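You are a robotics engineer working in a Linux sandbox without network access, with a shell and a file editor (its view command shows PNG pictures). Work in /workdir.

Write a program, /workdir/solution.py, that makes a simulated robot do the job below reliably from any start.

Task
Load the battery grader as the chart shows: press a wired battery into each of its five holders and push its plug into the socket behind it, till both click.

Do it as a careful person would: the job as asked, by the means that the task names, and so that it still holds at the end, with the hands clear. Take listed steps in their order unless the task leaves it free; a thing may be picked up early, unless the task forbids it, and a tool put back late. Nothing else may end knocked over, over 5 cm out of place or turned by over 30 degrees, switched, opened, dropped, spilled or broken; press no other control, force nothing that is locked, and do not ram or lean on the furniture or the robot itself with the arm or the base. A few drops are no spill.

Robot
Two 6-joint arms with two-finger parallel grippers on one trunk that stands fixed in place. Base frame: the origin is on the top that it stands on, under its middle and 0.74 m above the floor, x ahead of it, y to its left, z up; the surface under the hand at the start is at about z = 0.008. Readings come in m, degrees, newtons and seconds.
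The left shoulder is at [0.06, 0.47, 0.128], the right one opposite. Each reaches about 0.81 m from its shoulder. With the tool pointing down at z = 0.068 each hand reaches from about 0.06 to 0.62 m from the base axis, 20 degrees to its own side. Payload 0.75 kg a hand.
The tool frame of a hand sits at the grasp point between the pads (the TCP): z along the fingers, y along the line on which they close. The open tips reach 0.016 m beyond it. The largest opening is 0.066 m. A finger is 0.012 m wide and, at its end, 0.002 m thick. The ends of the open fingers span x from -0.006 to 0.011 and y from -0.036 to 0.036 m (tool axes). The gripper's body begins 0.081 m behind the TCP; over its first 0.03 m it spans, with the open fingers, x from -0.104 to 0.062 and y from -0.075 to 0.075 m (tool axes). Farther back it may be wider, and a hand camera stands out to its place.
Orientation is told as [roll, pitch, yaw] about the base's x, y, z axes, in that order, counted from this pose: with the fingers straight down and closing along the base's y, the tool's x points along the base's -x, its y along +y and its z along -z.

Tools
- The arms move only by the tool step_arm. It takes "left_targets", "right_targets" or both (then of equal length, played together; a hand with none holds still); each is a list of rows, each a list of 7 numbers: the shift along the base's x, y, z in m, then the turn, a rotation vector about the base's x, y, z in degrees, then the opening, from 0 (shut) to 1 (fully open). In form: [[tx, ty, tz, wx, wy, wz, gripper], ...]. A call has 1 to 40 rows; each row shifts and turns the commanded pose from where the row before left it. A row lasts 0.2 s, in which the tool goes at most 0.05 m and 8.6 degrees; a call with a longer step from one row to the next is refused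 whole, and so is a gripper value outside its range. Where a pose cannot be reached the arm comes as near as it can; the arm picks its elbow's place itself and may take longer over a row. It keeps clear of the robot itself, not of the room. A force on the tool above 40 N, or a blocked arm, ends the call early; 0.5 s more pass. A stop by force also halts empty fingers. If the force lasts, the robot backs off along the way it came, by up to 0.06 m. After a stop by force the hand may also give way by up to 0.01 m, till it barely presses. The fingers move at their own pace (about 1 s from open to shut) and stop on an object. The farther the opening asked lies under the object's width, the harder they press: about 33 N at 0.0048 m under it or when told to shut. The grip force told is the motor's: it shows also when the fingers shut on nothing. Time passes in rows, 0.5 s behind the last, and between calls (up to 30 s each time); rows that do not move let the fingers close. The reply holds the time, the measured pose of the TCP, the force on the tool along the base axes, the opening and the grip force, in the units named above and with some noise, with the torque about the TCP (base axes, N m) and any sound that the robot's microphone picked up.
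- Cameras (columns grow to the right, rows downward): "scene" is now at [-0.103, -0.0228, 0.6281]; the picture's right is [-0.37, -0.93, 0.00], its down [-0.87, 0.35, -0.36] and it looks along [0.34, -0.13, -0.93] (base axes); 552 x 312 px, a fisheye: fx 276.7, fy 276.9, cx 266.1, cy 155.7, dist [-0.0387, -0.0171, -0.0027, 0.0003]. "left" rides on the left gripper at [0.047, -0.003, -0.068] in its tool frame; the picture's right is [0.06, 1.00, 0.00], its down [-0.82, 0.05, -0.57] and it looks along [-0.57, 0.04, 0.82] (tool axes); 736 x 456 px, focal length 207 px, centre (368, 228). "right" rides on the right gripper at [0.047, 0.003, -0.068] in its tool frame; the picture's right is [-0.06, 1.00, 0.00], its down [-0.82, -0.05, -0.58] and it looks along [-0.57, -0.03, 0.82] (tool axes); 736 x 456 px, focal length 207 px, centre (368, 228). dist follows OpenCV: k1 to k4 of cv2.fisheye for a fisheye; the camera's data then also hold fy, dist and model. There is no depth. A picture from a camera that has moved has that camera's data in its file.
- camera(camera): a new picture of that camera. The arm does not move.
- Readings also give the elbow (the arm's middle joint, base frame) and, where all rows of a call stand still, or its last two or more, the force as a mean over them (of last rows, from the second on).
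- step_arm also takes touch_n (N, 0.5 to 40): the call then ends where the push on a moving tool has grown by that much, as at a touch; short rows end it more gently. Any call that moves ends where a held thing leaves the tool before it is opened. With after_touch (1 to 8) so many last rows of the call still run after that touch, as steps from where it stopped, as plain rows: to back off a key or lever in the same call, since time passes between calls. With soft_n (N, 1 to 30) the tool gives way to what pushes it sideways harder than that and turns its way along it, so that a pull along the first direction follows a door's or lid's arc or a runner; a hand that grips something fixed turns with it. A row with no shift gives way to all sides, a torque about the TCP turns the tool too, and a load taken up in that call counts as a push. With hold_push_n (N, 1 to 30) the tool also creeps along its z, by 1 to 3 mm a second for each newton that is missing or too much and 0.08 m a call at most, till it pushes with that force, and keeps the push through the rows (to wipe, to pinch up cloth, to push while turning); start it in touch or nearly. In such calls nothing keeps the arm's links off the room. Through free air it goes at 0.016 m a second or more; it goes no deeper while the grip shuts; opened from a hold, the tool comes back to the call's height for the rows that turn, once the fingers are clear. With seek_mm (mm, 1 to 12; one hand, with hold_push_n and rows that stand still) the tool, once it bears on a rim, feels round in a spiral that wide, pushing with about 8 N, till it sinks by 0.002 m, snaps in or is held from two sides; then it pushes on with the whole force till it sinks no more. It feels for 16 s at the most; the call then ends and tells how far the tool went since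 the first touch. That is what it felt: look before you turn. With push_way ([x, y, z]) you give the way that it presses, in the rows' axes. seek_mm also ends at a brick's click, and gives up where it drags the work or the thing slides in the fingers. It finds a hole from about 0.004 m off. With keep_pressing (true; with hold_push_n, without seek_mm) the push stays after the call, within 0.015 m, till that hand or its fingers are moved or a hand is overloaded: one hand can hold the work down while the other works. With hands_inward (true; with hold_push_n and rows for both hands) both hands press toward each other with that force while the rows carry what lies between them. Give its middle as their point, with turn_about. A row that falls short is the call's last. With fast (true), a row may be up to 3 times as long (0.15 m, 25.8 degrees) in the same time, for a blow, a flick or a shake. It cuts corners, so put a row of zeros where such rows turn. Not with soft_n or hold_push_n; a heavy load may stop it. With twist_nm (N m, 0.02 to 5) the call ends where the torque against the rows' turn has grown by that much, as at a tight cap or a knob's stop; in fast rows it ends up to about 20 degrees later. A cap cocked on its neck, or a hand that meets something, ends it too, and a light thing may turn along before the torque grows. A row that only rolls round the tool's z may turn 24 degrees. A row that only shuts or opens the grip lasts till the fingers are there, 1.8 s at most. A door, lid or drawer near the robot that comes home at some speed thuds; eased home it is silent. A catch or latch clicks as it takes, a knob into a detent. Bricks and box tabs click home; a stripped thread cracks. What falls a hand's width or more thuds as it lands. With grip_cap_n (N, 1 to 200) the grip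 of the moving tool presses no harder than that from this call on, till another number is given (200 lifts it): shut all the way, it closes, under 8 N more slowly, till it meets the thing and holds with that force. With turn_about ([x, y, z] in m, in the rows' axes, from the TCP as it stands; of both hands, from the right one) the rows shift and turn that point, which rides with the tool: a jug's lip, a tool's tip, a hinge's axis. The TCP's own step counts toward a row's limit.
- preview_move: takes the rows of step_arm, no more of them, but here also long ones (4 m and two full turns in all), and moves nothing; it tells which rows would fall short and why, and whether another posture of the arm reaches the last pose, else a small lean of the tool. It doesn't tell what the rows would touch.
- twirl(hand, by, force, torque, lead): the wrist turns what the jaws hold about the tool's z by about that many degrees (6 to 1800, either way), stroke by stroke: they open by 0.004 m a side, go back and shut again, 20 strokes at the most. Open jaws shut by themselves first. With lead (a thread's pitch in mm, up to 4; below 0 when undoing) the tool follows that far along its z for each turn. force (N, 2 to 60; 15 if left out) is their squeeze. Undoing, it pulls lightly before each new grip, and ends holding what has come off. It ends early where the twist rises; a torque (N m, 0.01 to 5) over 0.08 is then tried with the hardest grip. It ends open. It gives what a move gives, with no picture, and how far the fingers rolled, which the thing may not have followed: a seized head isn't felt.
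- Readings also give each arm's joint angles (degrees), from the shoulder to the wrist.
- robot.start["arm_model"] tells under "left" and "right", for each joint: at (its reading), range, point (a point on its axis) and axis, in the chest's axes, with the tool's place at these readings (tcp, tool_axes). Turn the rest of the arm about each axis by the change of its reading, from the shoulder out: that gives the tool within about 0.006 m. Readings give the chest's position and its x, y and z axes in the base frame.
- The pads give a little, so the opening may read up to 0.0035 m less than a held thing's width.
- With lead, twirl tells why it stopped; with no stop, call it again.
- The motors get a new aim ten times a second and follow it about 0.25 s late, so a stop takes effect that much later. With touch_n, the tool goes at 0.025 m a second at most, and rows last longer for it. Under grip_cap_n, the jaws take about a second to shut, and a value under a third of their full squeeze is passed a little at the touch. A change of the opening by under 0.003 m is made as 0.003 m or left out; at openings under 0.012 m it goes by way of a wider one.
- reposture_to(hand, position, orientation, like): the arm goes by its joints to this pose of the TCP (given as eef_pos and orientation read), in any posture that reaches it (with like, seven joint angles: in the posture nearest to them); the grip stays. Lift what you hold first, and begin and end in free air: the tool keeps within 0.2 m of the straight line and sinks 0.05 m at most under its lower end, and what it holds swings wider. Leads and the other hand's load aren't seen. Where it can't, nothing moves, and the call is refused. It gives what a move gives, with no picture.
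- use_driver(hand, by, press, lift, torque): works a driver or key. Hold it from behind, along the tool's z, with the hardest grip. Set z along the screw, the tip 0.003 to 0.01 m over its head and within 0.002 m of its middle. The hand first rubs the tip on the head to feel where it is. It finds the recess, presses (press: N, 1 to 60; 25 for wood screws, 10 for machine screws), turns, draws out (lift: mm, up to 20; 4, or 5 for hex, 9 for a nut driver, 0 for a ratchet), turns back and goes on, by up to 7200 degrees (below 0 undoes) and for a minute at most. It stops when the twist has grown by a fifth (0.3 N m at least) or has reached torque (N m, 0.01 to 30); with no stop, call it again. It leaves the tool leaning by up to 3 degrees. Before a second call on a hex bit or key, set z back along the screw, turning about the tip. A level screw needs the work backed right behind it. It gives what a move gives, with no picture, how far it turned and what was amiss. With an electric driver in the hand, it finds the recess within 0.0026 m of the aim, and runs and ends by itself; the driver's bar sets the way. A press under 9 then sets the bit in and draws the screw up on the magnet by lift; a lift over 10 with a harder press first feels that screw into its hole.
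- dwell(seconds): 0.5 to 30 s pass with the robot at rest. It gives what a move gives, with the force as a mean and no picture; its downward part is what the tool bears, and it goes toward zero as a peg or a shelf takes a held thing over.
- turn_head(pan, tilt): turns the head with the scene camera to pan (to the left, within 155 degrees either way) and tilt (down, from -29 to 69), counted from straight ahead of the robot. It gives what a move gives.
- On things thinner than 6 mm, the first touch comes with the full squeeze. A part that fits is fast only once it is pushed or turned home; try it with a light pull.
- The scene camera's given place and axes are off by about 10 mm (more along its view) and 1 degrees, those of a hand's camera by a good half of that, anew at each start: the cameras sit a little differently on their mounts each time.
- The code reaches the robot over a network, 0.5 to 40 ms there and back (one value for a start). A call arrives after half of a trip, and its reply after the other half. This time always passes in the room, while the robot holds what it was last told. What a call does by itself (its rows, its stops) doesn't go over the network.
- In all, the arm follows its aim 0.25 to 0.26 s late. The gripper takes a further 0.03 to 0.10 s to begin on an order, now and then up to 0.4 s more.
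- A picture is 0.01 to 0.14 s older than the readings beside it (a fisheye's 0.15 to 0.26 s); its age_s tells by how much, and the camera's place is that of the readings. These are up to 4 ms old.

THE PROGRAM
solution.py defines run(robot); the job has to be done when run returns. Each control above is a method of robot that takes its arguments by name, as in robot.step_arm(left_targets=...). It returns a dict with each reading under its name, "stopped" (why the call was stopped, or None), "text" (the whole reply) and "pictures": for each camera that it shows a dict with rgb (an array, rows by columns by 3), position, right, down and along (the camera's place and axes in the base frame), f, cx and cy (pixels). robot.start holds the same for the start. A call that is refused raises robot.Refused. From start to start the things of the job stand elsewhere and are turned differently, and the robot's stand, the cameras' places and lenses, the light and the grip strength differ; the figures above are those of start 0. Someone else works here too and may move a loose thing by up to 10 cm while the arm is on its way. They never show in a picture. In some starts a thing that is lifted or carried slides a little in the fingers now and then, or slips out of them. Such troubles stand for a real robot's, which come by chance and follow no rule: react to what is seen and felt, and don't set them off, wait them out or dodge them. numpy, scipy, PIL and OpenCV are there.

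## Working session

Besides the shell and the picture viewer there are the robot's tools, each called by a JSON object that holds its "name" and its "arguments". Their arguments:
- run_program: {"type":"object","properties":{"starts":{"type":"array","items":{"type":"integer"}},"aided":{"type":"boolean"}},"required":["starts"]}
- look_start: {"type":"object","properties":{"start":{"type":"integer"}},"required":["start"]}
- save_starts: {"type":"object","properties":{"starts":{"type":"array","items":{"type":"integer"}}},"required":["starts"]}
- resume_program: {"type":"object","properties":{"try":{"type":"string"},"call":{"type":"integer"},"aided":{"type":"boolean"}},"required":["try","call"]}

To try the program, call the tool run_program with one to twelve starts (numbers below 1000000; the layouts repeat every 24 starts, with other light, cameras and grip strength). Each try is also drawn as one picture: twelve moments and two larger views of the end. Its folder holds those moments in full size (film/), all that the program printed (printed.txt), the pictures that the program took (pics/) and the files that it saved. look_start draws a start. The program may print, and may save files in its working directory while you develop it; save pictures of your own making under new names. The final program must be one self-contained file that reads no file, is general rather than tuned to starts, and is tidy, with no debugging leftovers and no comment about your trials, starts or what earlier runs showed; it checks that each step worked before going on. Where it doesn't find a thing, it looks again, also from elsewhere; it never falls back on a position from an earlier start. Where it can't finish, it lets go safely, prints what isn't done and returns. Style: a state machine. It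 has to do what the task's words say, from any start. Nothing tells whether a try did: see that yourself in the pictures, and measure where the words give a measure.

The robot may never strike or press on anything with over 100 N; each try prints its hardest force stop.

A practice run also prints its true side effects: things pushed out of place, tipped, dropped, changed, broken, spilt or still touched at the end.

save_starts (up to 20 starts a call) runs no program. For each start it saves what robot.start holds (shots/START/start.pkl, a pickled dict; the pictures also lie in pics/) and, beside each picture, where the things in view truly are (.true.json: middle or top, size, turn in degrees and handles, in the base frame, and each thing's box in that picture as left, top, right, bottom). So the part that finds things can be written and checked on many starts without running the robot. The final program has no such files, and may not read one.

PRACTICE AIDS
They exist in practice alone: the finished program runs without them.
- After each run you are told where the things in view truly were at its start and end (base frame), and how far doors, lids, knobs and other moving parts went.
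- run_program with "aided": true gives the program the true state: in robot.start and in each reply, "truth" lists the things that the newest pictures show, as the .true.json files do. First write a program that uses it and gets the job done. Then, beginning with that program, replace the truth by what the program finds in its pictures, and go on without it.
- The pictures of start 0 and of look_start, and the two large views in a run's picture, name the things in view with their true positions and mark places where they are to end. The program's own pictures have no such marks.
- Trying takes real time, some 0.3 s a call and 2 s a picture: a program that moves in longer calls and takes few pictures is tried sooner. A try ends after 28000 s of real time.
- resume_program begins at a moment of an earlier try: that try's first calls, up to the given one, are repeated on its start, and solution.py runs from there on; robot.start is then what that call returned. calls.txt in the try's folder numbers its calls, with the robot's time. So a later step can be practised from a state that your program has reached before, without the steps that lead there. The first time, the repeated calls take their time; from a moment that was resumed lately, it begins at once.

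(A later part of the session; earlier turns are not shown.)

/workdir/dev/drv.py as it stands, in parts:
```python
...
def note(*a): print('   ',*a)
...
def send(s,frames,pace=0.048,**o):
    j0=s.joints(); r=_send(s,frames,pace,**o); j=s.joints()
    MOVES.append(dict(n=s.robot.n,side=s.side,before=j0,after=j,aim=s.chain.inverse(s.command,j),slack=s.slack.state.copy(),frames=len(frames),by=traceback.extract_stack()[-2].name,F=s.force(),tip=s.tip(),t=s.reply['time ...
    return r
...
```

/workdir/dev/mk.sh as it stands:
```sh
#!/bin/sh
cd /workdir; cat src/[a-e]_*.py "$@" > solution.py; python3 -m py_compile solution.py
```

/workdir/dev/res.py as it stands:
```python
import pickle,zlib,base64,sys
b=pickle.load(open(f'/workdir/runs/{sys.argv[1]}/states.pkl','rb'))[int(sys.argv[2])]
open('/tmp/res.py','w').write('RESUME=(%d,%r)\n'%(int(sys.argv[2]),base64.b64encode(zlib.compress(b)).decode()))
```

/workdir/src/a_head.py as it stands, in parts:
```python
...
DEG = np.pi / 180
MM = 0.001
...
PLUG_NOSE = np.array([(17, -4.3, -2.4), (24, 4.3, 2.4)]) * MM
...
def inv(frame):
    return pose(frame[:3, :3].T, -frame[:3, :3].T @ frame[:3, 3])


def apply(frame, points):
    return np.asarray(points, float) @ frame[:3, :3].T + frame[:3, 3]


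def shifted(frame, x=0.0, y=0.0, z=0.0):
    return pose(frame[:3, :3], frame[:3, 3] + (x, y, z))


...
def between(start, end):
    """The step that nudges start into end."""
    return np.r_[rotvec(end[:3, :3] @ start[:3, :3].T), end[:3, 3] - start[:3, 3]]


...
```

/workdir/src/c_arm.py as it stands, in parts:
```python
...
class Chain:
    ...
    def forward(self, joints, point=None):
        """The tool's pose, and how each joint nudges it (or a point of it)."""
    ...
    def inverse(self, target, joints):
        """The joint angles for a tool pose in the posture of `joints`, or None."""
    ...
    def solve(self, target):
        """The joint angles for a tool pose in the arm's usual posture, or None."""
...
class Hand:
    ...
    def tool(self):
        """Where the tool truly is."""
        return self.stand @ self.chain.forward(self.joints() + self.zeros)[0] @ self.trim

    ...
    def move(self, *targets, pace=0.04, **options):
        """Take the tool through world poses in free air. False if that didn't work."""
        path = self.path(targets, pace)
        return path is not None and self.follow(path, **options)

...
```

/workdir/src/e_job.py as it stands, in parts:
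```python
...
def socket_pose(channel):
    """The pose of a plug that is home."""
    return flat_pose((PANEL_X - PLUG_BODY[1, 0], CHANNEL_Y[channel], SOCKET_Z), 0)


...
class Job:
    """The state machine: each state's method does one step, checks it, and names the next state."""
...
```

```bash
cd /workdir && cat src/b_vision.py src/b_wlead.py src/b_xplug.py
```

```text
# ---------------------------------------------------------------------------- pictures

class View:
    """A picture with its lens, and the colour layers that the edge fits use."""

    def __init__(self, picture):
        self.rgb = np.asarray(picture["rgb"], np.float32)
        self.focal = np.array([picture["f"], picture.get("fy", picture["f"])])
        self.centre = np.array([picture["cx"], picture["cy"]]) - 0.5
        self.fisheye = picture.get("dist") if picture.get("model") == "fisheye" else None
        axes = np.stack([picture[name] for name in ("right", "down", "along")], axis=1)
        self.told = pose(Rotation.from_matrix(axes).as_matrix(), picture["position"])
        self.camera = None
        self.cover = np.zeros(self.rgb.shape[:2], bool)
        self.smooth = cv2.GaussianBlur(self.rgb, (0, 0), 0.7)

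    def pixels(self, points):
        """Where points of the camera's frame show in the picture."""
        flat = points[..., :2] / np.maximum(points[..., 2:], 1e-4)
        if self.fisheye is not None:
            radius = np.maximum(np.linalg.norm(flat, axis=-1, keepdims=True), 1e-9)
            angle = np.arctan(radius)
            bend = 1 + sum(k * angle ** (2 * i + 2) for i, k in enumerate(self.fisheye))
            flat = flat * angle * bend / radius
        return flat * self.focal + self.centre

    def colours(self, pixels):
        """The colours at a grid of pixel positions; black outside of the picture."""
        grid = np.clip(pixels, -9, 9999).astype(np.float32)
        return cv2.remap(self.smooth, grid[..., 0], grid[..., 1], cv2.INTER_LINEAR)

    def contains(self, pixels, margin=3):
        size = np.array(self.rgb.shape[1::-1])
        return np.all((pixels > margin) & (pixels < size - 1 - margin), axis=-1)

    def plan(self, middle, half, height, step):
        """The level plane at that height as seen from above, and the place of each pixel."""
        xs, ys = (m + np.arange(-h, h + step / 2, step) for m, h in zip(middle, half))
        places = np.stack(np.meshgrid(xs, ys, indexing="ij"), axis=-1)
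        points = np.dstack([places, np.full(places.shape[:2], height)])
        return self.colours(self.pixels(apply(inv(self.camera), points))), places


def grey(rgb):
    return rgb.mean(axis=-1)


def blueness(rgb):
    return (rgb[..., 2] - rgb[..., 0]) / (grey(rgb) + 20)


def yellowness(rgb):
    return ((rgb[..., 0] + rgb[..., 1]) / 2 - rgb[..., 2]) / (grey(rgb) + 20)


def redness(rgb):
    return (rgb[..., 0] - rgb[..., 1]) / (grey(rgb) + 20)


# Kinds of edges: colour weights that rise outward, and a test of the colours inside and outside.
DARK, YELLOW, BLUE, WHITE = range(4)
EDGE_WEIGHTS = np.array([[1 / 3, 1 / 3, 1 / 3], [-0.5, -0.5, 1], [1, 0, -1], [-0.2, -0.3, -0.5]])
EDGE_TESTS = (
    lambda inside, outside: (grey(inside) < 0.7 * grey(outside)) & (blueness(inside) < 0.35),
    lambda inside, outside: (yellowness(inside) > 0.4) & (grey(outside) > 0.7 * grey(inside)),
    lambda inside, outside: (blueness(inside) > 0.4) & (blueness(outside) < 0.6 * blueness(inside)),
    lambda inside, outside: grey(inside) > grey(outside) + 4,
)


def sampled(segments):
    """Edge points with direction, outward side and kind, from (from, to, outward, kind, count)."""
    rows = [np.r_[np.add(a, t * np.subtract(b, a)), np.subtract(b, a), outward, kind]
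            for a, b, outward, kind, count in segments for t in (np.arange(count) + 0.5) / count]
    return np.array(rows)


def find_edges(view, edges, seen, reach):
    """Look across each edge point for its edge: which were found, where, and the normals."""
    points = apply(seen, edges[:, :3])
    here = view.pixels(points)
    along, outward = (view.pixels(points + 1e-4 * unit(edges[:, i:i + 3]) @ seen[:3, :3].T) - here
                      for i in (3, 6))
    along = unit(along)
    normal = along[:, ::-1] * (1, -1)
    normal *= np.where(np.sum(normal * outward, axis=1) < 0, -1, 1)[:, None]
    kind = edges[:, 9].astype(int)
    offsets = np.arange(-reach - 2.5, reach + 2.6, 0.5)
    line = here[:, None] + normal[:, None] * offsets[:, None]
    strips = [view.colours(line + side * along[:, None]) for side in (-1, 0, 1)]
    colours = sum(strips) / 3
    level = np.einsum("nkc,nc->nk", colours, EDGE_WEIGHTS[kind])
    rise = level[:, 2:] - level[:, :-2]
    before, peak, after = rise[:, 3:-5], rise[:, 4:-4], rise[:, 5:-3]
    crosswise = np.einsum("nkc,nc->nk", strips[2] - strips[0], EDGE_WEIGHTS[kind])[:, 5:-5] / 2
    good = (peak >= before) & (peak > after) & (peak > 2.5) & (np.abs(crosswise) < 0.6 * peak + 1)
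    for index, test in enumerate(EDGE_TESTS):
        rows = kind == index
        good[rows] &= test(colours[rows, 1:-9], colours[rows, 9:-1])
    best = np.argmax(good * peak / (1 + (offsets[5:-5] / reach) ** 2), axis=1)
    pick = np.arange(len(best)), best
    bend = np.minimum(before[pick] - 2 * peak[pick] + after[pick], -1e-6)
    offset = offsets[5:-5][best] + np.clip(0.25 * (before[pick] - after[pick]) / bend, -0.5, 0.5)
    found = good[pick] & (points[:, 2] > 0.015) & view.contains(here, reach / 2 + 3)
    return found, here + normal * offset[:, None], normal


class Fit:
    """A model laid onto its edges in a picture.

    The model's frame is given in a reference frame, in which the camera stands at `camera`.
    `spread` holds the doubt of the guess, as standard deviations of a nudge in the model's axes.
    """

    def __init__(self, view, outline, camera, guess, spread, reaches, pivot=(0, 0, 0)):
        start = inv(camera) @ guess
        prior = np.diag(1 / np.square(spread))
        step = np.zeros(6)
        for reach in reaches:
            seen = start @ self._motion(step, pivot)
            edges = outline(inv(seen)[:3, 3])
            found, target, normal = find_edges(view, edges, seen, reach)
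            points, target, normal = edges[found, :3], target[found], normal[found]
            scale = max(reach / 5, 0.4)
            for _ in range(4):
                seen = start @ self._motion(step, pivot)
                local = apply(seen, points)
                miss = np.sum((view.pixels(local) - target) * normal, axis=1)
                lateral = normal * view.focal / local[:, 2:]
                depth = -np.sum(lateral * local[:, :2], axis=1) / local[:, 2]
                slope = np.c_[lateral, depth] @ seen[:3, :3]
                jacobian = np.c_[np.cross(points - pivot, slope), slope]
                weight = 1 / (1 + (miss / scale) ** 2) / (1.5 * scale) ** 2
                self.information = jacobian.T @ (jacobian * weight[:, None]) + prior
                step -= np.linalg.solve(self.information, jacobian.T @ (weight * miss) + prior @ step)
        self.step = step
        self.pose = guess @ self._motion(step, pivot)
        self.matched = edges[found][np.abs(miss) < 0.8]
        self.count = len(self.matched)
        self.doubt = np.sqrt(np.diag(np.linalg.inv(self.information)))

    @staticmethod
    def _motion(step, pivot):
        turn = rot(step[:3])
        return pose(turn, pivot + step[3:] - turn @ pivot)


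def grader_outline(eye):
    """The outlines of the holders' bases, of the sockets' yellow marks and of their holes."""
    half_x, half_y = HOLDER_HALF
    segments = []
    for y in CHANNEL_Y:
        for side in (1, -1):
            edge = y + side * half_y
            z = PLATE_Z if side * (eye[1] - edge) > 0 else HOLDER_Z
            segments.append(((-0.018, edge, z), (0.018, edge, z), (0, side, 0), DARK, 7))
            end = side * half_x
            if side * (eye[0] - end) > 0:
                segments.append(((end, y - 0.011, PLATE_Z), (end, y + 0.011, PLATE_Z), (side, 0, 0), DARK, 6))
            for (wide, high), kind, count in ((MARK_HALF, YELLOW, 5), (HOLE_HALF, DARK, 2)):
                for sense in (np.array([0, 1, 0]), np.array([0, 0, 1])):
                    middle = np.array([PANEL_X, y, SOCKET_Z]) + side * sense * (0, wide, high)
                    run = 0.75 * (1 - sense) * (0, wide, high)
                    segments.append((middle - run, middle + run, side * sense, kind, count))
    return sampled(segments)


def finger_lines(width):
    """For each finger at that opening, in the tool frame: its inner, end and outer edge."""
    lines = np.array([[(-1.4, -0.2, 16.2), (-13.0, 3.0, -14.3)], [(-1.4, -0.2, 16.2), (8.5, -0.2, 16.0)],
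                      [(8.5, 1.4, 16.0), (12.9, 9.9, -4.2)]]) * MM + (0, width / 2, 0)
    return lines, lines * (1, -1, 1)


def finger_outline(width):
    segments = []
    for side, lines in zip((1, -1), finger_lines(width)):
        for (a, b), outward, count in zip(lines, ((0, -side, 0), (0, -side, 0), (1, side, 0)), (12, 6, 10)):
            segments.append((a + 0.12 * (b - a), b - 0.12 * (b - a), outward, DARK, count))
    edges = sampled(segments)
    return lambda eye: edges


def finger_cover(view, mount, width):
    """The part of a hand's picture that its own fingers hide."""
    cover = np.zeros(view.rgb.shape[:2], np.uint8)
    for lines in finger_lines(width):
        inner, _, outer = view.pixels(apply(inv(mount), lines))
        far = [line[0] + 2000 * unit(line[1] - line[0]) for line in (inner, outer)]
        cv2.fillConvexPoly(cover, np.round([far[0], inner[0], outer[0], far[1]]).astype(np.int32), 1)
    return cv2.dilate(cover, np.ones((5, 5), np.uint8)) > 0


def cell_outline(eye):
    """The outline of a battery as seen from eye."""
    toward = np.arctan2(eye[2], eye[1])
    spread = np.arccos(min(CELL_R / np.hypot(eye[1], eye[2]), 0.99))
    axis = np.array([1.0, 0, 0])
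    segments = []
    for side in (1, -1):
        angle = toward + side * spread
        out = np.array([0, np.cos(angle), np.sin(angle)])
        segments.append((CELL_R * out - 0.029 * axis, CELL_R * out + 0.029 * axis, out, BLUE, 20))
        facing = side * eye[0] > CELL_HALF
        for angle in toward + np.pi * facing + np.linspace(-1, 1, 9):
            out = np.array([0, np.cos(angle), np.sin(angle)])
            rim = (CELL_R - 0.0003) * out + side * (CELL_HALF - 0.0003) * axis
            run = 1e-4 * np.cross(axis, out)
            segments.append((rim - run, rim + run, out if facing else side * axis, BLUE, 1))
    return sampled(segments)


def blobs(mask, places):
    """Middle, direction, length and width of each patch of a plan's mask."""
    labels, count = ndimage.label(mask)
    found = []
    for index, box in enumerate(ndimage.find_objects(labels)):
        points = places[box][labels[box] == index + 1]
        if len(points) > 12:
            values, vectors = np.linalg.eigh(np.cov(points.T))
            width, length = np.sqrt(12 * np.maximum(values, 0))
            found.append((points.mean(axis=0), np.arctan2(vectors[1, 1], vectors[0, 1]), length, width))
    return found


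def find_cells(view, middle, half, step):
    """Level poses of the batteries that show around a place, each either way round."""
    rgb, places = view.plan(middle, half, CELL_R, step)
    blue = np.clip((blueness(rgb) - 0.3) / 0.3, 0, 1)
    count = int(0.045 / step)
    offsets = (np.indices((2 * count + 1,) * 2).transpose(1, 2, 0) - count) * step
    yaws = np.arange(-90, 90, 6) * DEG
    kernels = []
    for yaw in yaws:
        along, across = np.abs(offsets @ rot((0, 0, yaw))[:2, :2]).transpose(2, 0, 1)
        inside = (along < 0.03) & (across < 0.007)
        around = (along < 0.043) & (across < 0.018) & ((along > 0.036) | (across > 0.012))
        kernels.append(inside / inside.sum() - 0.7 * around / around.sum())
    cells = []
    while len(cells) < 8:
        scores = np.array([cv2.filter2D(blue, -1, kernel) for kernel in kernels])
        turn, *peak = np.unravel_index(np.argmax(scores), scores.shape)
        if scores.max() < 0.5:
            break
        cells.append(flat_pose((*places[tuple(peak)], CELL_R), yaws[turn]))
        along, across = np.abs((places - cells[-1][:2, 3]) @ cells[-1][:2, :2]).transpose(2, 0, 1)
        blue[(along < 0.036) & (across < 0.01)] = 0
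    return cells


def find_holder_row(view, middle, half):
    """Middle, yaw and apparent scale of the row of five holders in view.camera's frame, or None."""
    rgb, places = view.plan(middle, half, HOLDER_Z, 1.5 * MM)
    level = grey(rgb)
    dark = (level > 0) & (level < 0.55 * ndimage.maximum_filter(ndimage.uniform_filter(level, 5), 25))
    spots = np.array([b[0] for b in blobs(dark & (blueness(rgb) < 0.35), places)
                      if 0.06 < b[2] < 0.105 and 0.02 < b[3] < 0.048]).reshape(-1, 2)
    best = None
    for first in spots:
        for last in spots:
            span = first - last
            scale = np.linalg.norm(span) / np.ptp(CHANNEL_Y)
            if not 0.85 < scale < 1.18 or span[1] < 2 * abs(span[0]):
                continue
            row = last + np.linspace(0, 1, 5)[:, None] * span
            miss = np.linalg.norm(row[:, None] - spots, axis=2).min(axis=1).max()
            beside = view.colours(view.pixels(apply(inv(view.camera), np.c_[
                row - (0.05 * scale, 0), np.full(5, PLATE_Z)])[None]))
            if miss < 0.008 and np.median(grey(beside)) > 50 and (best is None or row[2, 0] < best[0][0]):
                best = row[2], np.arctan2(-span[0], span[1]), scale
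    return best


def righted(camera, row):
    """The camera's world pose that puts a row of holders, seen from `camera`, where it belongs."""
    middle, yaw, scale = row
    world = inv(flat_pose((*middle, HOLDER_Z), yaw)) @ camera
    return pose(world[:3, :3], world[:3, 3] / scale + (0, 0, HOLDER_Z))



LEAD_STEP = 0.004
BENDS = np.array([(0.0, 0.0)] + [(angle * np.cos(turn), angle * np.sin(turn))
                                 for ring, angle in enumerate(np.array([7, 15, 27, 45]) * DEG)
                                 for turn in (np.arange(8) + ring / 2) * np.pi / 4])


def lead_odds(view):
    """For each pixel, the log odds that a red lead shows there; zero where the fingers hide it."""
    level = np.clip(100 * redness(view.smooth) + 100, 0, 255)
    ridge = np.maximum(level - np.maximum(cv2.medianBlur(level.astype(np.uint8), 21), 100), 0) / 100
    odds = np.log(0.3 + 3 * ridge / (ridge + 0.3))
    return np.where(view.cover, 0, odds).astype(np.float32)


def read_at(view, layer, points):
    """A layer's values where a grid of world points shows; zero outside of the picture."""
    grid = np.clip(view.pixels(apply(inv(view.camera), points)), -9, 9999).astype(np.float32)
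    return cv2.remap(layer, grid[..., 0], grid[..., 1], cv2.INTER_LINEAR)


def trace_lead(views, cell):
    """Follow the lead from a battery's +x end through several pictures, by a beam search.

    Gives the points along the lead, and the mean log odds of a step in one picture.
    """
    layers = [lead_odds(view) for view in views]
    places = apply(cell, (CELL_HALF, 0, 0) + 1.5 * MM * GRID[GRID[:, 0] == 0])
    ways = np.tile(cell[:3, 0], (len(places), 1))
    scores, trails = np.zeros(len(places)), places[:, None]
    best = -np.inf, None
    for step in range(1, int(LEAD_LENGTH[1] / LEAD_STEP) + 1):
        bends = BENDS * (1.6 if step < 3 else 1)
        across = unit(np.cross(ways, (0.01, 0.02, 1)))
        aside = bends[:, :1] * across[:, None] + bends[:, 1:] * np.cross(ways, across)[:, None]
        angle = np.linalg.norm(bends, axis=1)
        turned = np.cos(angle)[:, None] * ways[:, None] + np.sinc(angle / np.pi)[:, None] * aside
        ends = places[:, None] + LEAD_STEP * turned
        odds = [sum(read_at(view, layer, ends - back * turned) for back in (0, LEAD_STEP / 2)) / 2
                for view, layer in zip(views, layers)]
        total = (scores[:, None] + np.mean(odds, axis=0) + 0.5 * np.minimum(np.min(odds, axis=0), 0)
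                 - np.log1p((np.linalg.norm(BENDS, axis=1) / (25 * DEG)) ** 2) - (ends[..., 2] < -3 * MM)).ravel()
        order = np.argsort(-total)[:6000]
        ends, turned = ends.reshape(-1, 3), turned.reshape(-1, 3)
        bins = np.round(np.c_[ends[order] / (1.2 * MM), turned[order] * 2]).astype(np.int64) @ 1000 ** np.arange(6)
        keep = order[np.sort(np.unique(bins, return_index=True)[1])[:600]]
        places, ways, scores = ends[keep], turned[keep], total[keep]
        trails = np.concatenate([trails[keep // len(BENDS)], places[:, None]], axis=1)
        if step * LEAD_STEP >= LEAD_LENGTH[0] and scores[0] > best[0]:
            best = scores[0], trails[0]
    return best[1], best[0] / len(best[1])


def plug_samples():
    """Points on the plug's edges (place, direction, both faces' normals) and on its faces."""
    edges, faces, axes = [], [], np.eye(3)
    for box in (PLUG_BODY, PLUG_NOSE):
        middle, half = box.mean(axis=0), (box[1] - box[0]) / 2
        for a, b, c in ((0, 1, 2), (1, 2, 0), (2, 0, 1)):
            run, first, second = axes[[a, b, c]] * half
            count = round(half[a] / (1.3 * MM))
            for u, v in ((1, 1), (1, -1), (-1, 1), (-1, -1)):
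                corner = middle + u * first + v * second
                if box is PLUG_BODY or corner[0] > box[0, 0] + MM:
                    edges += [np.r_[corner + t * run, axes[a], u * axes[b], v * axes[c]]
                              for t in 0.7 * np.linspace(-1, 1, count)]
                inward = (0.5 * (u * first + v * second) + (box is PLUG_NOSE and a > 0) * axes[0] * 1.2 * MM)
                faces += [middle + side * run + inward for side in (1, -1)]
    return np.array(edges, np.float32), np.array(faces, np.float32)


PLUG_EDGES, PLUG_FACES = plug_samples()
PLUG_TAIL = np.float32([(-1, 0, 0), (-2.5, 0, 0), (-4, 0, 0)]) * MM


def unhidden(points, eyes):
    """For each eye, which of the points in the plug's frame the plug does not hide."""
    rays = 1 / (eyes[:, None] - points + 1e-9)
    free = True
    for low, high in np.float32([PLUG_BODY, PLUG_NOSE]):
        near, far = (low + 1e-5 - points) * rays, (high - 1e-5 - points) * rays
        free = free & (np.maximum(np.minimum(near, far).max(axis=2), 0) > np.maximum(near, far).min(axis=2))
    return free


class PlugSight:
    """Tells how well poses of a plug agree with one picture."""

    def __init__(self, view, blur):
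        self.view = view
        white = np.percentile(grey(view.smooth), 90)
        level = cv2.GaussianBlur(view.rgb[..., 1:].mean(axis=2), (0, 0), blur) / white
        self.slopes = np.dstack(np.gradient(level)[::-1]).astype(np.float32) * blur
        colour = np.maximum(np.abs(redness(view.smooth)), np.abs(blueness(view.smooth) + 0.07))
        pale = np.clip((grey(view.smooth) / white - 0.2) / 0.15, 0, 1) * np.clip((0.25 - colour) / 0.1, 0, 1)
        self.layers = np.dstack([pale, lead_odds(view), ~view.cover]).astype(np.float32)

    def scores(self, turns, places):
        camera = self.view.camera
        eyes = np.einsum("nij,ni->nj", turns, camera[:3, 3] - places).astype(np.float32)
        turns, places = camera[:3, :3].T @ turns, (places - camera[:3, 3]) @ camera[:3, :3]

        def project(points):
            return np.clip(self.view.pixels(points @ turns.transpose(0, 2, 1) + places[:, None]), -9, 9999).astype(np.float32)

        def read(layers, grid):
            return cv2.remap(layers, grid[..., 0], grid[..., 1], cv2.INTER_LINEAR)

        points = PLUG_EDGES[:, :3]
        grid = project(points)
        run = project(points + MM * PLUG_EDGES[:, 3:6]) - grid
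        size = np.linalg.norm(run, axis=2) + 1e-6
        slope = read(self.slopes, grid)
        across = np.abs(slope[..., 0] * run[..., 1] - slope[..., 1] * run[..., 0]) / size
        along = np.abs(np.sum(slope * run, axis=2)) / size
        rays = unit(eyes[:, None] - points)
        facing = np.minimum(*(np.sum(rays * PLUG_EDGES[:, i:i + 3], axis=2) for i in (6, 9)))
        weight = unhidden(points, eyes) * read(self.layers, grid)[..., 2] * np.where(facing > 0, np.minimum(facing / 0.3, 1), 1)
        total = np.sum(weight * size * (np.log((across + 0.008) / (along + 0.008)) + 0.3 * np.log1p(across / 0.008) - 0.4), axis=1)
        scale = self.view.focal[0] * MM / np.linalg.norm(eyes, axis=1)
        grid = project(PLUG_FACES)
        pale, _, open_ = read(self.layers, grid).transpose(2, 0, 1)
        rough = np.log1p(np.linalg.norm(read(self.slopes, grid), axis=2) / 0.03)
        total -= scale * np.sum(unhidden(PLUG_FACES, eyes) * open_ * (3 * (1 - pale) + rough), axis=1)
        return total + 2 * scale * np.sum(unhidden(PLUG_TAIL, eyes) * read(self.layers, project(PLUG_TAIL))[..., 1], axis=1)


def fit_plug(views, guess, spread, blurs=(2, 1.3, 0.8), count=900):
    """The plug's pose that suits the pictures best, by a cross-entropy search, and its score.

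    `spread` is the doubt of the guess: turns about the plug's middle and shifts, in its own axes.
    """
    random = np.random.default_rng(0)
    middle = PLUG_BODY.mean(axis=0)
    steps = random.normal(size=(3 * count, 6))
    for blur in blurs:
        sights = [PlugSight(view, blur) for view in views]
        for _ in range(3):
            turns = Rotation.from_rotvec(steps[:, :3] * spread[:3]).as_matrix()
            places = apply(guess, middle + steps[:, 3:] * spread[3:] - turns @ middle)
            turns = guess[:3, :3] @ turns
            scores = sum(sight.scores(turns, places) for sight in sights)
            best = np.argsort(np.sum(steps ** 2, axis=1) - scores)[:40]
            elite = steps[best]
            scatter = random.multivariate_normal(np.zeros(6), np.cov(elite.T) / 3 + (0.04 * blur) ** 2 * np.eye(6), count)
            steps = np.vstack([elite, elite[np.arange(count) % 40] + scatter])
    return pose(turns[best[0]], places[best[0]]), scores[best[0]]


def held_plug_outline(eye):
    """The edges of a plug between the fingers that show in any light: tip, rear face's sides, lead's root."""
    (_, wide, high), (tip, nose_wide, nose_high) = PLUG_BODY[1], PLUG_NOSE[1]
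    return sampled([((tip, -0.8 * nose_wide, nose_high), (tip, 0.8 * nose_wide, nose_high), (0, 0, 1), WHITE, 8),
                    ((0, -1.6 * MM, ROOT_Z), (0, 1.6 * MM, ROOT_Z), (0, 0, 1), DARK, 6)]
                   + [((0, side * wide, -0.4 * high), (0, side * wide, 0.8 * high), (0, side, 0), WHITE, 5) for side in (1, -1)])


def locate_plug(views, lead):
    """The pose and score of the plug at the far end of a traced lead."""
    spread = np.r_[25 * DEG, 14 * DEG, 14 * DEG, 3 * MM, 2 * MM, 2 * MM]
    ends = range(len(lead) - 1, int(LEAD_LENGTH[0] / LEAD_STEP) - 1, -2)
    fits = [fit_plug(views, pointing(lead[end], lead[end] - lead[end - 5]), spread, (1.6,), 400) for end in ends]
    return fit_plug(views, max(fits, key=lambda fit: fit[1])[0], spread / 2, (1.3, 0.8))
```

```bash
cd /workdir && cat dev/lib.py dev/v1.py dev/v2.py dev/t6.py dev/mont.py; ls runs | tail -12; ls runs/030_start5; cat runs/030_start5/log.txt | tail -80
```

```text
import pickle,sys,time,glob
exec(''.join(open(f).read() for f in sorted(glob.glob('/workdir/src/[a-c]*.py'))))
np.set_printoptions(suppress=True,precision=3,linewidth=190)
def mkview(t):
    v=View.__new__(View); v.camera=t[0]; v.rgb=t[1].astype(np.float32); v.focal=t[2]; v.centre=t[3]; v.fisheye=None
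    v.smooth=cv2.GaussianBlur(v.rgb,(0,0),0.7); v.tool=t[4]; v.width=t[5]; return v
def crop(v,c,r,sc,lines=(),gain=1.0):
    c=np.round(c).astype(int); M=np.array([[sc,0,-(c[0]-r)*sc],[0,sc,-(c[1]-r)*sc]],float)
    im=cv2.warpAffine(np.clip(v.rgb*gain,0,255).astype(np.uint8)[...,::-1],M,(int(2*r*sc),int(2*r*sc)),flags=cv2.INTER_CUBIC)
    for a,b,col in lines:
        a,b=[tuple(np.round((M[:,:2]@p+M[:,2])*8).astype(int).tolist()) for p in (a,b)]
        cv2.line(im,a,b,col,1,cv2.LINE_AA,3)
    return np.ascontiguousarray(im[::-1,::-1])
def sheet(ims,cols,out='/tmp/m.png'):
    ims=list(ims)
    while len(ims)%cols: ims.append(np.zeros_like(ims[0]))
    cv2.imwrite(out,np.vstack([np.hstack(ims[i:i+cols]) for i in range(0,len(ims),cols)]))
import json
def picview(f):
    d=json.load(open(f[:-4]+'.json')); d['rgb']=cv2.imread(f)[...,::-1]; v=View(d); v.camera=v.told; return v
def unpack(d):
    v=View.__new__(View); v.camera=d['camera']; v.rgb=cv2.imdecode(np.frombuffer(d['jpg'],np.uint8),1).astype(np.float32); v.focal=d['focal']; v.centre=d['centre']; v.fisheye=None
    v.smooth=cv2.GaussianBlur(v.rgb,(0,0),0.7); v.d=d; v.cover=finger_cover(v,d['mount'],d['width']); return v
def px(v,P): return v.pixels(apply(inv(v.camera),P))
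def pp(P): return '%s %s'%((P[:3,3]/MM).round(1),Rotation.from_matrix(P[:3,:3]).as_euler('ZYX',degrees=True).round(1))
import sys
sys.argv,args=sys.argv[:1],sys.argv[1:]
__name__='x'
exec(open('/workdir/dev/t6.py').read())
D=pickle.load(open(f'/workdir/runs/{args[0]}/data.pkl','rb')); tags=args[1].split(','); ims=[]
r=int(args[2]) if len(args)>2 else 45
for tag,P,vs in D:
    if tag in tags:
        for d in vs:
            v=unpack(d); ims.append(crop(v,px(v,apply(P,(0.01,0,0))),r,190/r,wire(v,P)))
lo=int(args[3]) if len(args)>3 else 0
sheet(ims[lo:lo+20],min(5,len(ims)))
import sys
sys.argv,args=sys.argv[:1],sys.argv[1:]
__name__='x'
exec(open('/workdir/dev/t6.py').read())
D=[d for d in pickle.load(open(f'/workdir/runs/{args[0]}/data.pkl','rb')) if d[0]=='plug']
tag,P,vs=D[int(args[1])]; V=[unpack(d) for d in vs]; y=0.066*(2-int(args[2]))
L,sc=trace_lead(V,flat_pose((0,y,0.02),0)); print(sc,(L[-8:]/MM).round(1))
ims=[]
for v in V:
    p=px(v,L); c=(p.min(0)+p.max(0))/2
    ims.append(crop(v,c,150,2,[(a,a+0.3,(0,255,0)) for a in p]+wire(v,P)))
sheet(ims,3)
exec(open('/workdir/dev/lib.py').read())
def wire(v,P):
    eye=apply(inv(P),v.camera[:3,3])[None]; ok=unhidden(PLUG_EDGES[:,:3],eye)[0]
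    e=PLUG_EDGES[ok]; return [(a,b,(0,200,0)) for a,b in zip(px(v,apply(P,e[:,:3]-0.4*MM*e[:,3:6])),px(v,apply(P,e[:,:3]+0.4*MM*e[:,3:6])))]
def along(place,way):
    y=unit(np.cross((0,0,1),way)); return pose(np.stack([way,y,np.cross(way,y)],1),place)
if __name__=='__main__':
  ims=[]
  for f in sys.argv[1:]:
   for k,c,vs in pickle.load(open(f,'rb')):
    if k!='seated' or len(vs)<6: continue
    V=[unpack(d) for d in vs]; t0=time.time()
    L,sc=trace_lead(V[:3],c); G=along(L[-1],unit(L[-1]-L[-5]))
    P,s=fit_plug(V[:3],G,np.r_[20*DEG,12*DEG,12*DEG,6*MM,1.5*MM,1.5*MM]); t1=time.time()
    print(round(sc,2),pp(G),'->',pp(P),round(s),round(t1-t0,1))
    for i,v in enumerate(V):
        Q=P
        if i>2:
            Q,s=fit_plug([v],P,np.r_[10*DEG,6*DEG,6*DEG,1.5*MM,1.5*MM,1.5*MM]); print('      ',i,pp(Q),round(s))
        ims.append(crop(v,px(v,apply(Q,(0.01,0,0))),30,4,wire(v,Q)))
  sheet(ims,6)
import cv2,sys,numpy as np
# usage: mont.py out cols scale files...   (hand pictures are turned upright)
out=sys.argv[1]; cols=int(sys.argv[2]); sc=float(sys.argv[3]); ims=[]
for f in sys.argv[4:]:
    crop=None
    if '@' in f: f,c=f.split('@'); crop=[int(x) for x in c.split(',')]
    im=cv2.imread(f)
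    if crop: im=im[crop[1]:crop[3],crop[0]:crop[2]]
    if 'left' in f or 'right' in f: im=cv2.rotate(im,cv2.ROTATE_180)
    im=cv2.resize(im,None,fx=sc,fy=sc,interpolation=cv2.INTER_CUBIC if sc>1 else cv2.INTER_AREA)
    cv2.putText(im,f.split('/')[-1][:-4],(5,15),0,0.5,(0,255,255),1); ims.append(im)
H=max(i.shape[0] for i in ims);W=max(i.shape[1] for i in ims)
ims=[cv2.copyMakeBorder(i,0,H-i.shape[0],0,W-i.shape[1],0) for i in ims]
while len(ims)%cols: ims.append(np.zeros_like(ims[0]))
cv2.imwrite(out,np.vstack([np.hstack(ims[i:i+cols]) for i in range(0,len(ims),cols)]))
023_start3
024_start3
025_start0
026_start0
027_start0
028_start0
029_start0
030_start1
030_start2
030_start5
030_start9
031_start5
calls.txt
data.pkl
film
film.png
pics
printed.txt
solution.py
states.pklcat: runs/030_start5/log.txt: No such file or directory
```

```bash
cd /workdir && cat runs/030_start5/printed.txt | cut -c1-260 | tail -90; ls runs/031_start5; cat runs/031_start5/log.txt | cut -c1-250 | tail -40
```

```text
    0:(0.4 -0.3 10.4|1) 0:(0.4 0.3 9.5|2) 3:(0.2 0.3 7.1|5) 7:(-0.1 0.3 4.5|9) 11:(-0.7 0.1 1.0|15)
SURVEY 97 right 3
INSPECT 101 left 1
    cell 2 [-40.1 346.8   6.4] [7.1 1.1 0.1] [0.54 0.  ] [ 0.129  0.367 -0.003]
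PICK_CELL 107 left 1
CARRY_CELL 115 left 1
PRESS_CELL 118 left 1
   [130] ['heard: snap']
    0:(0.5 0.1 7.6|2) 0:(0.6 0.0 7.2|6) 3:(1.0 0.1 4.6|3) 7:(0.7 0.0 1.6|8)
SURVEY 133 left 1
INSPECT 137 right 4
    cell 2 [-110.7 -369.6    7.9] [5.6 1.3 0.1] [0.47 0.  ] [ 0.059 -0.354 -0.003]
PICK_CELL 143 right 4
   preview right hand would fall short: row 3 (row 3: the arm would meet the robot's body; short by 0.006 m and 0.0 degrees; another posture of the arm reaches t
   preview right hand would fall short: row 4 (row 4: the arm would meet the robot's body; short by 0.019 m and 0.0 degrees; another posture of the arm reaches t
CARRY_CELL 158 right 4
PRESS_CELL 161 right 4
   [172] ['heard: snap']
    0:(0.7 -0.3 9.8|2) 0:(0.8 -0.2 9.3|3) 3:(0.8 0.1 7.9|7) 7:(0.5 -0.1 5.3|9) 11:(-0.3 0.1 1.7|11)
SURVEY 175 right 4
INSPECT 179 left 0
    cell 2 [-84.3 411.9   6.2] [-4.1  1.5 -0.1] [0.58 0.  ] [ 0.085  0.398 -0.001]
PICK_CELL 185 left 0
CARRY_CELL 195 left 0
PRESS_CELL 198 left 0
   [208] ['heard: snap']
    0:(1.4 0.1 7.7|5) 0:(1.4 -0.0 7.0|8) 3:(1.5 -0.1 6.5|9) 7:(1.0 0.0 3.4|7) 11:(0.6 0.1 1.5|14)
FIND_PLUG 211 left 0
    plug 3 0.67 [149.6 140.6  77.6] [  5.9 -28.1   1.1] 179
PICK_PLUG 221 left 0
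    pregrasp [150.3 140.7  76.9] [  6.1 -26.3   1.8] 140
    pregrasp [149.  140.5  77.4] [  7.1 -24.5  -0.2] 145
CARRY_PLUG 228 left 0
    held plug True 52 [-0.3443 -0.0828 -1.1514] [ 0.2  0.2 -0.8] [-0.2 -1.4  0. ] 20 at [-20.   -2.1   6.8] [-0.4 -1.3 -0.5]
PUSH_PLUG 230 left 0
    held plug True 52 [-0.1217  0.0316 -1.3114] [ 1.2  0.2 -1.5] [-0.3 -2.3  0.1] 21 at [-10.6  -0.   -1.1] [-0.2 -1.2  0.2]
    held plug True 52 [ 0.3855  0.1703 -1.6249] [ 2.1  0.2 -2.1] [-0.3 -2.8  0.2] 24 at [-7.9 -0.5 -0.9] [-0.4 -0.4  0.2]
   [249] ['heard: snap']
    0:(-6.5 0.1 -0.1|1) 0:(-5.7 0.8 -0.3|2) 1:(-4.1 1.5 0.1|4) 3:(-3.9 0.9 -0.5|5) 6:(-3.4 0.6 -1.0|6) 10:(-0.6 -0.2 -0.9|11) 13:(2.6 -0.2 -0.9|15)
    held plug True 51 [ 0.849   0.0211 -1.4007] [ 2.5  0.2 -2.1] [-0.3  3.6  0.1] 24 at [ 3.2 -0.7 -1.2] [ 0.1  6.9 -0.3]
FIND_PLUG 254 left 0
    plug 3 0.53 [156.2  58.8  74.2] [ -3.7 -27.   -4.2] 110
PICK_PLUG 265 right 1
    pregrasp [154.   58.2  77. ] [ -1.3 -31.9  -4.1] 119
    pregrasp [153.   58.3  77.4] [ -7.  -27.4  -1.9] 110
CARRY_PLUG 277 right 1
    held plug True 94 [-0.0663 -0.0261 -0.4544] [-0.5 -0.  -1. ] [-0.  -1.5 -0. ] 23 at [-19.8  -1.1  -0.2] [-0.5 -1.  -0.7]
PUSH_PLUG 279 right 1
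    held plug True 89 [-0.2893  0.0985 -0.5853] [-0.7 -0.  -1. ] [-0.1 -5.5  0.1] 24 at [-12.8  -1.   -4.2] [-0.1 -3.8 -0.3]
    held plug True 93 [-0.2878  0.0088 -0.4325] [-0.8 -0.  -0.8] [-0.   2.1  0. ] 24 at [-10.3   0.5   0.7] [ 0.1  7.7 -0.2]
   [304] ['stopped in row 2 (right hand): the arm was blocked; the commanded pose is now the measured one']
    0:(-8.3 0.4 5.0|3) 0:(-7.3 -0.0 5.1|4) 1:(-6.6 0.2 5.0|4) 3:(-6.6 0.4 5.1|7) 6:(-6.6 0.4 5.1|10) 10:(-6.6 0.3 5.1|13) 13:(-6.5 0.2 5.1|18) 16:(-6.6 0.0 5.0|21) 19:(-6.6 -0.1 5.0|26) 22:(-6.6 -0.1 5.0|24) 24:(-6.3 1.3 5.3|-2)
    held plug True 88 [-0.5377  0.2514 -0.6399] [-0.7 -0.1 -1. ] [ 0.   2.6 -0.2] 24 at [-6.4  1.1  7.4] [-0.5  0.8 -0. ]
SETBACK the plug did not click into its socket
    right tip [111.1  67.1  37.7] rot [  0.  -31.8  -0.6] F [-1.7 -0.9 -1.3] w 0.0109 g 32.6 n 306
FIND_PLUG 309 right 1
    plug 3 0.56 [ 150.8 -127.7   77.1] [  1.7 -29.1   1.4] 156
PICK_PLUG 318 right 4
    pregrasp [ 150.5 -128.3   77.3] [  3.7 -28.3   1. ] 120
    pregrasp [ 149.9 -128.2   77.2] [ -0.9 -29.8   1.6] 129
CARRY_PLUG 329 right 4
    held plug True 60 [-1.6643 -0.0647 -0.0585] [ 0.1  0.  -0.3] [ 0.1  5.  -0.2] 24 at [-21.3  -2.5   8.2] [-0.8  5.1 -0.6]
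PUSH_PLUG 331 right 4
    held plug True 59 [-1.6657 -0.2894 -0.6962] [ 0.5 -0.  -0.5] [ 0.2  4.1 -0.4] 24 at [-14.2   2.8  -1.6] [ 0.4 -0.8 -0.2]
    held plug True 52 [-0.0209 -0.4556 -0.7194] [ 0.6 -0.  -0.6] [ 0.2  4.5 -0.3] 24 at [-7.5  0.3 -0.4] [0.6 0.4 0.2]
   [352] ['heard: snap']
    0:(-9.6 0.4 -0.6|2) 0:(-9.6 0.4 -0.6|1) 1:(-8.2 -0.2 0.3|1) 3:(-6.9 -0.7 0.8|4) 6:(-4.8 -0.6 0.6|8) 10:(-3.6 -0.5 0.7|12) 13:(-2.2 -0.1 0.7|13) 16:(0.7 -0.4 0.5|15)
    held plug True 52 [ 0.6922 -0.2739 -0.3302] [ 0.5 -0.  -0.3] [ 0.2  8.2 -0.3] 24 at [1.1 0.6 0.6] [-0.1  4.1  0.2]
FIND_PLUG 357 right 4
    plug 3 0.57 [150.2 -75.4  77.1] [ -5.5 -27.2   2.1] 139
PICK_PLUG 367 right 3
    pregrasp [148.6 -75.1  76.8] [ -6.4 -25.1  -1.7] 105
    pregrasp [147.8 -75.   76.9] [ -5.3 -23.1  -2.2] 93
CARRY_PLUG 380 right 3
    held plug True 75 [-0.407   0.0234  0.015 ] [ 1.1 -0.2 -1. ] [ 0.1 -0.7  0.1] 18 at [-19.9  -1.2   8. ] [-0.3 -0.5 -0.1]
SETBACK the plug is not seen between the fingers
    right tip [ 95.7 -67.1  38. ] rot [ -0.3 -29.8  -0.3] F [-1.9 -1.3  0.1] w 0.0109 g 33.2 n 382
FIND_PLUG 385 right 3
    plug 3 0.56 [147.7   5.5  79.4] [  6.6 -29.   -1.7] 155
PICK_PLUG 394 right 2
    pregrasp [148.1   5.9  78.5] [  3.6 -26.   -3.7] 90
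    pregrasp [148.2   5.9  78.9] [  1.7 -28.4  -6. ] 73
CARRY_PLUG 405 right 2
    held plug True 86 [-0.1656  0.2241 -0.0455] [-0.7 -0.   0.1] [-0.  -2.3  0.1] 21 at [-21.8  -2.5   0.1] [-0.6 -1.7 -0.7]
PUSH_PLUG 407 right 2
    held plug True 90 [-0.3574  0.1624 -0.3826] [-0.5  0.  -0. ] [-0.  -0.2  0.1] 24 at [-12.2  -0.   -0.6] [0.5 1.8 0. ]
    held plug True 93 [-0.2318  0.0314 -0.3505] [-0.4 -0.  -0.1] [ 0.  -0.1  0.1] 24 at [-9.2 -0.4 -0.1] [ 0.3  0.3 -0.2]
   [431] ['heard: snap']
    0:(-7.7 0.1 0.7|2) 0:(-7.0 0.2 0.2|3) 1:(-6.6 0.6 -0.0|3) 3:(-6.2 0.7 0.0|5) 6:(-5.2 0.7 -0.0|7) 10:(-4.9 0.4 -0.0|15) 13:(-4.6 0.1 -0.1|15) 16:(-4.5 -0.0 -0.1|21) 19:(-4.3 -0.3 -0.2|24) 22:(1.1 -1.0 -0.1|21)
    held plug True 93 [-0.4824 -0.0056 -0.4874] [-0.3 -0.  -0.2] [0.1 3.3 0. ] 24 at [ 1.   0.1 -0.2] [-0.3  3.5 -0.3]
calls.txt
data.pkl
film
film.png
log.txt
moves.pkl
pics
printed.txt
solution.py
states.pkl
PUSH_PLUG 279 right 1
    held plug True 93 [-0.0512 -0.0158 -0.4217] [-0.6 -0.  -1. ] [ 0.  -1.5 -0.2] 23 at [-19.9  -1.2  -0.2] [-0.4 -1.  -0.9]
    [4.7 2.  2.  2.5 0.6 0.6]
    [3.7 0.8 5.9 0.9 3.8 2.4]
    [2.3 2.7 0.8 0.8 0.8 3.1]
    [3.6 1.8 2.5 2.4 1.8 0.7]
    [4.5 4.3 1.8 1.2 1.2 1.3]
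    [1.2 2.7 0.9 1.4 0.5 0.3]
    [3.7 2.2 1.4 0.3]
    [4.9 5.6 2.8 1.9 2.4 2.9]
    [4.2 2.  0.9 0.9 0.9 1. ]
    [6.1 1.6 0.8 1.3 1.4 1. ]
```

View /workdir/runs/030_start5/film.png

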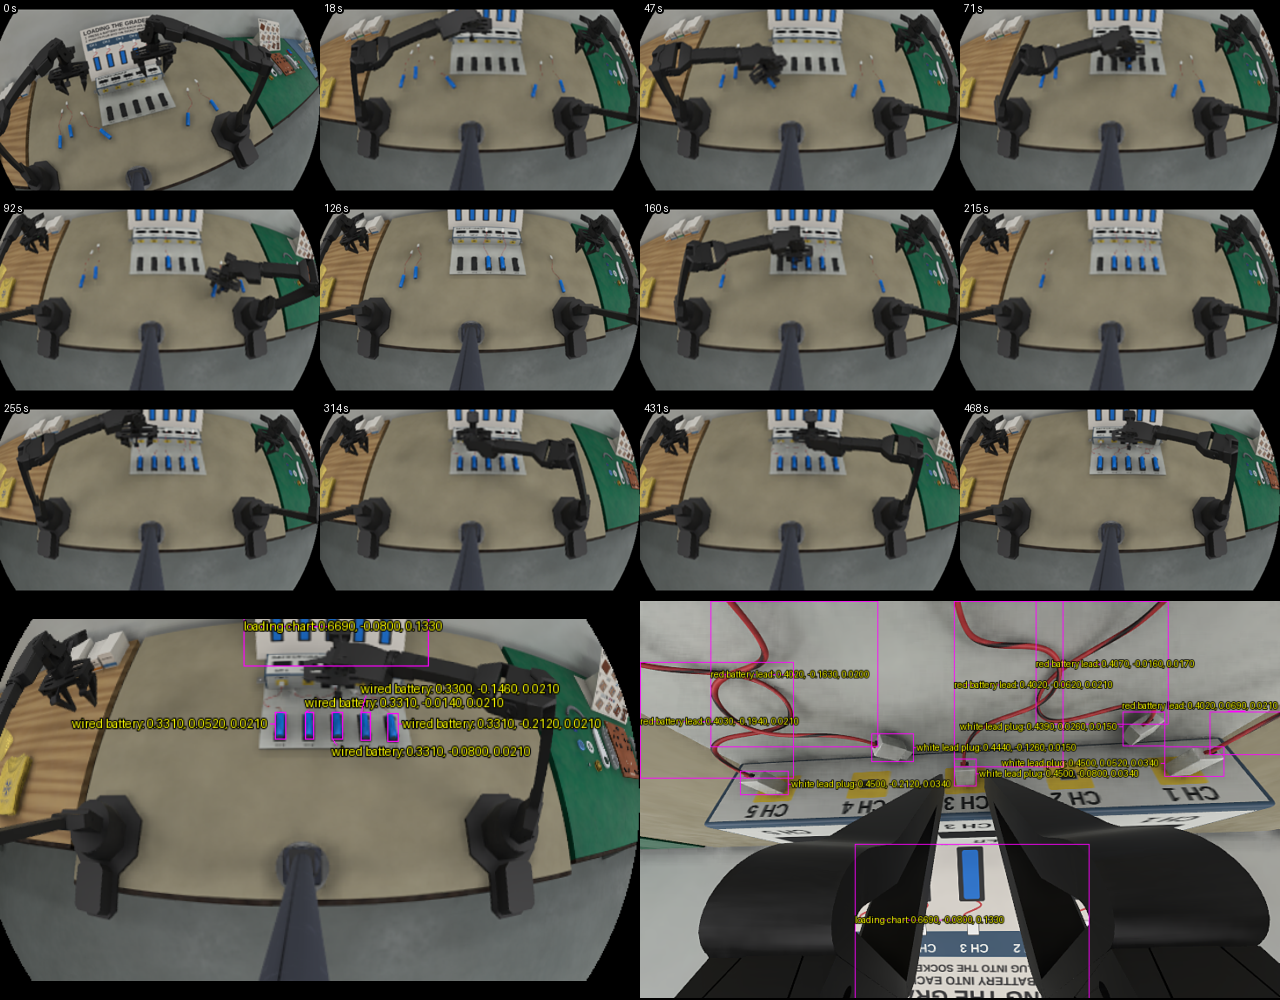

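```bash
cd /workdir && cat > /tmp/exp.py <<'EOF'
from scipy.optimize import nnls
NOSE=PLUG_NOSE[1]*(1,0,0)
def inch_shift(s,target,point,way,stride):
    miss=apply(target,point)-apply(s.tool(),point); along=miss@way; st=min(along,stride)
    lat=miss-along*way; lat*=min(1,0.75*max(st,1*MM)/max(np.linalg.norm(lat),1e-9))
    s.send([shifted(s.command,*(s.stand[:3,:3].T@(st*way+lat)))]*2)
def inch_nnls(s,target,point,way,stride):
    joints=s.joints(); aim=s.chain.inverse(s.command,joints)
    J=np.vstack(s.stand[:3,:3]@s.chain.forward(joints,point)[1].reshape(2,3,6))
    miss=np.r_[between(s.tool(),target)[:3],apply(target,point)-apply(s.tool(),point)]
    along=miss[3:]@way; miss[3:]+=(min(along,stride)-along)*way
    sense=np.sign(np.linalg.solve(J,np.r_[0,0,0,way]))
    W=np.array([0.03]*3+[0.6,1,1])
    dq=sense*nnls(W[:,None]*J*sense,W*miss)[0]
    s.send([s.chain.forward(aim+dq)[0]]*2)
def push_plug(self):
    hand,socket=self.hand,socket_pose(self.channel); rng=np.random.default_rng(1); way=np.array([1.,0,0])
    point=apply(self.held,NOSE)
    for k in range(12):
        f=(inch_shift,inch_nnls)[k%2]
        goal=shifted(socket,x=-0.011,y=rng.uniform(-2,2)*MM,z=rng.uniform(0,5)*MM)@inv(self.held)
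        hand.move(shifted(goal,x=-0.02),pace=0.015)
        hand.move(shifted(goal,x=-0.011),pace=0.015)
        tr=[]
        for i in range(12):
            m=apply(hand.tool(),point)-apply(goal,point); tr.append('(%.1f %.1f %.1f)'%tuple(m/MM))
            if m[0]>-0.4*MM: break
            f(hand,goal,point,way,2*MM)
        note(f.__name__,' '.join(tr),(between(hand.tool(),goal)[:3]/DEG).round(1))
Job.push_plug=push_plug
EOF
python3 dev/res.py 030_start5 279 && dev/mk.sh dev/x_dev.py dev/drv.py /tmp/exp.py /tmp/res.py
```

```text
(no output)
```

{"name": "resume_program", "arguments": {"try": "030_start5", "call": 279}}

```text
start 5: the program ran to its end; ended at 418 s after 98 calls; force stops 0; side effects: bg plug2 is still touched; picture: runs/032_start5/film.png
truly, at the start (base frame, m): red battery lead middle [0.345, 0.331, 0.003]; wired battery middle [0.245, 0.332, 0.009], turned -94.0 degrees; white lead plug middle [0.424, 0.318, 0.004], turned -94.0 degrees; red battery lead middle [0.39, 0.27, 0.003]; wired battery middle [0.29, 0.267, 0.009], turned -83.0 degrees; white lead plug middle [0.468, 0.288, 0.004], turned -83.0 degrees; red battery lead middle [0.307, 0.158, 0.003]; wired battery middle [0.232, 0.091, 0.009], turned -53.0 degrees; white lead plug middle [0.376, 0.199, 0.004], turned -53.0 degrees; red battery lead middle [0.279, -0.335, 0.003]; wired battery middle [0.192, -0.285, 0.009], turned -114.0 degrees; white lead plug middle [0.355, -0.36, 0.004], turned -114.0 degrees; red battery lead middle [0.318, -0.431, 0.003]; wired battery middle [0.219, -0.449, 0.009], turned -85.0 degrees; white lead plug middle [0.398, -0.433, 0.004], turned -85.0 degrees; loading chart middle [0.669, -0.08, 0.133], turned -90.0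 degrees
truly, at the end (base frame, m): red battery lead middle [0.402, 0.069, 0.021]; wired battery middle [0.331, 0.052, 0.021], turned -90.0 degrees; white lead plug middle [0.45, 0.052, 0.034], turned -89.0 degrees; red battery lead middle [0.4, -0.03, 0.023]; wired battery middle [0.331, -0.014, 0.021], turned -90.0 degrees; white lead plug middle [0.438, -0.014, 0.038], turned -90.0 degrees; red battery lead middle [0.424, -0.07, 0.041]; wired battery middle [0.331, -0.08, 0.021], turned -90.0 degrees; red battery lead middle [0.423, -0.159, 0.041]; wired battery middle [0.33, -0.146, 0.021], turned -90.0 degrees; white lead plug middle [0.492, -0.156, 0.083], turned -97.0 degrees; red battery lead middle [0.424, -0.201, 0.042]; wired battery middle [0.331, -0.212, 0.021], turned -90.0 degrees; white lead plug middle [0.492, -0.207, 0.083], turned -87.0 degrees; loading chart middle [0.669, -0.08, 0.133], turned -90.0 degrees
seated {0, 1, 2, 3, 4} plugged {0}
```

```bash
cd /workdir && cat runs/032_start5/log.txt | cut -c1-260
```

```text
PUSH_PLUG 279 right 1
    inch_shift (-11.2 0.7 6.6) (-10.5 0.6 4.9) (-8.1 0.6 2.9) (-6.5 0.3 1.6) (-3.7 -0.4 0.2) (-2.5 0.9 0.4) (-0.2 -0.4 0.3) [-0.7  0.2  0.1]
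    inch_nnls (-8.9 0.5 2.1) (-8.3 0.7 0.9) (-5.8 -0.2 -1.5) (-4.7 0.5 0.6) (-2.8 -0.7 0.4) (-0.4 0.4 0.4) (-0.4 0.4 0.4) (0.3 1.1 -0.4) [-0.1 -0.1 -0.2]
    inch_shift (-10.8 0.4 2.8) (-9.3 0.0 0.4) (-7.4 0.3 -0.3) (-5.3 1.1 0.7) (-3.5 0.1 -0.3) (-1.4 -0.9 -0.1) (-0.3 0.6 -0.2) [-0.1  0.   0. ]
    inch_nnls (-10.6 -0.4 0.5) (-9.7 1.3 0.3) (-7.7 -0.2 0.2) (-5.4 -0.8 -0.2) (-3.8 0.7 -0.2) (-1.1 0.4 -0.1) (-0.0 -0.4 0.2) [-0.3 -0.1  0. ]
    inch_shift (-10.8 -0.5 0.4) (-10.4 0.9 0.3) (-7.8 -0.2 0.2) (-6.7 0.6 -0.2) (-4.3 -0.3 0.7) (-2.0 -0.6 -0.4) (-0.3 0.9 0.8) [-0.3 -0.1  0. ]
    inch_nnls (-10.9 -0.2 1.9) (-10.3 -0.6 -0.7) (-7.8 -0.4 -0.1) (-5.4 1.0 -0.0) (-4.4 0.4 0.1) (-2.6 -1.2 0.4) (-0.1 0.8 0.5) [-0.2 -0.3  0.2]
    inch_shift (-9.7 -0.8 0.2) (-8.7 1.2 -0.1) (-6.9 0.3 0.6) (-6.2 -0.1 0.5) (-3.1 -0.1 -0.9) (-1.3 0.3 1.0) (-0.2 0.6 -0.3) [-0.3 -0.1 -0.2]
    inch_nnls (-11.0 0.2 2.0) (-10.0 0.9 -1.1) (-8.5 0.2 -0.3) (-6.4 -0.6 0.4) (-3.5 0.1 -0.3) (-1.5 1.0 -0.2) (-0.3 -0.0 -0.4) [-0.  -0.4 -0. ]
    inch_shift (-11.9 -0.1 -1.0) (-9.9 1.5 0.2) (-8.1 0.7 0.0) (-6.2 -1.5 0.2) (-4.9 0.1 0.4) (-2.5 -0.3 0.3) (-0.7 -0.0 0.3) (0.3 0.5 -0.6) [-0.3 -0.1 -0. ]
    inch_nnls (-11.1 1.0 0.3) (-10.3 0.6 0.1) (-9.0 -0.2 -0.8) (-5.7 -0.9 0.4) (-3.9 -0.6 0.2) (-2.1 0.8 0.5) (-0.0 -0.4 -0.3) [ 0.1 -0.1 -0.1]
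    inch_shift (-10.6 0.8 -0.0) (-9.8 1.2 -0.1) (-7.6 -0.5 0.1) (-5.9 -0.1 0.2) (-3.8 -0.7 0.3) (-2.1 -0.2 0.3) (0.3 -0.6 -1.0) [-0.1 -0.3  0. ]
    inch_nnls (-10.9 -1.6 1.8) (-9.9 1.9 -1.3) (-7.7 0.4 -1.0) (-4.7 -0.3 1.2) (-4.0 0.3 0.1) (-2.6 0.1 -1.1) (0.4 -0.7 0.1) [ 0.2 -0.1  0.3]
```

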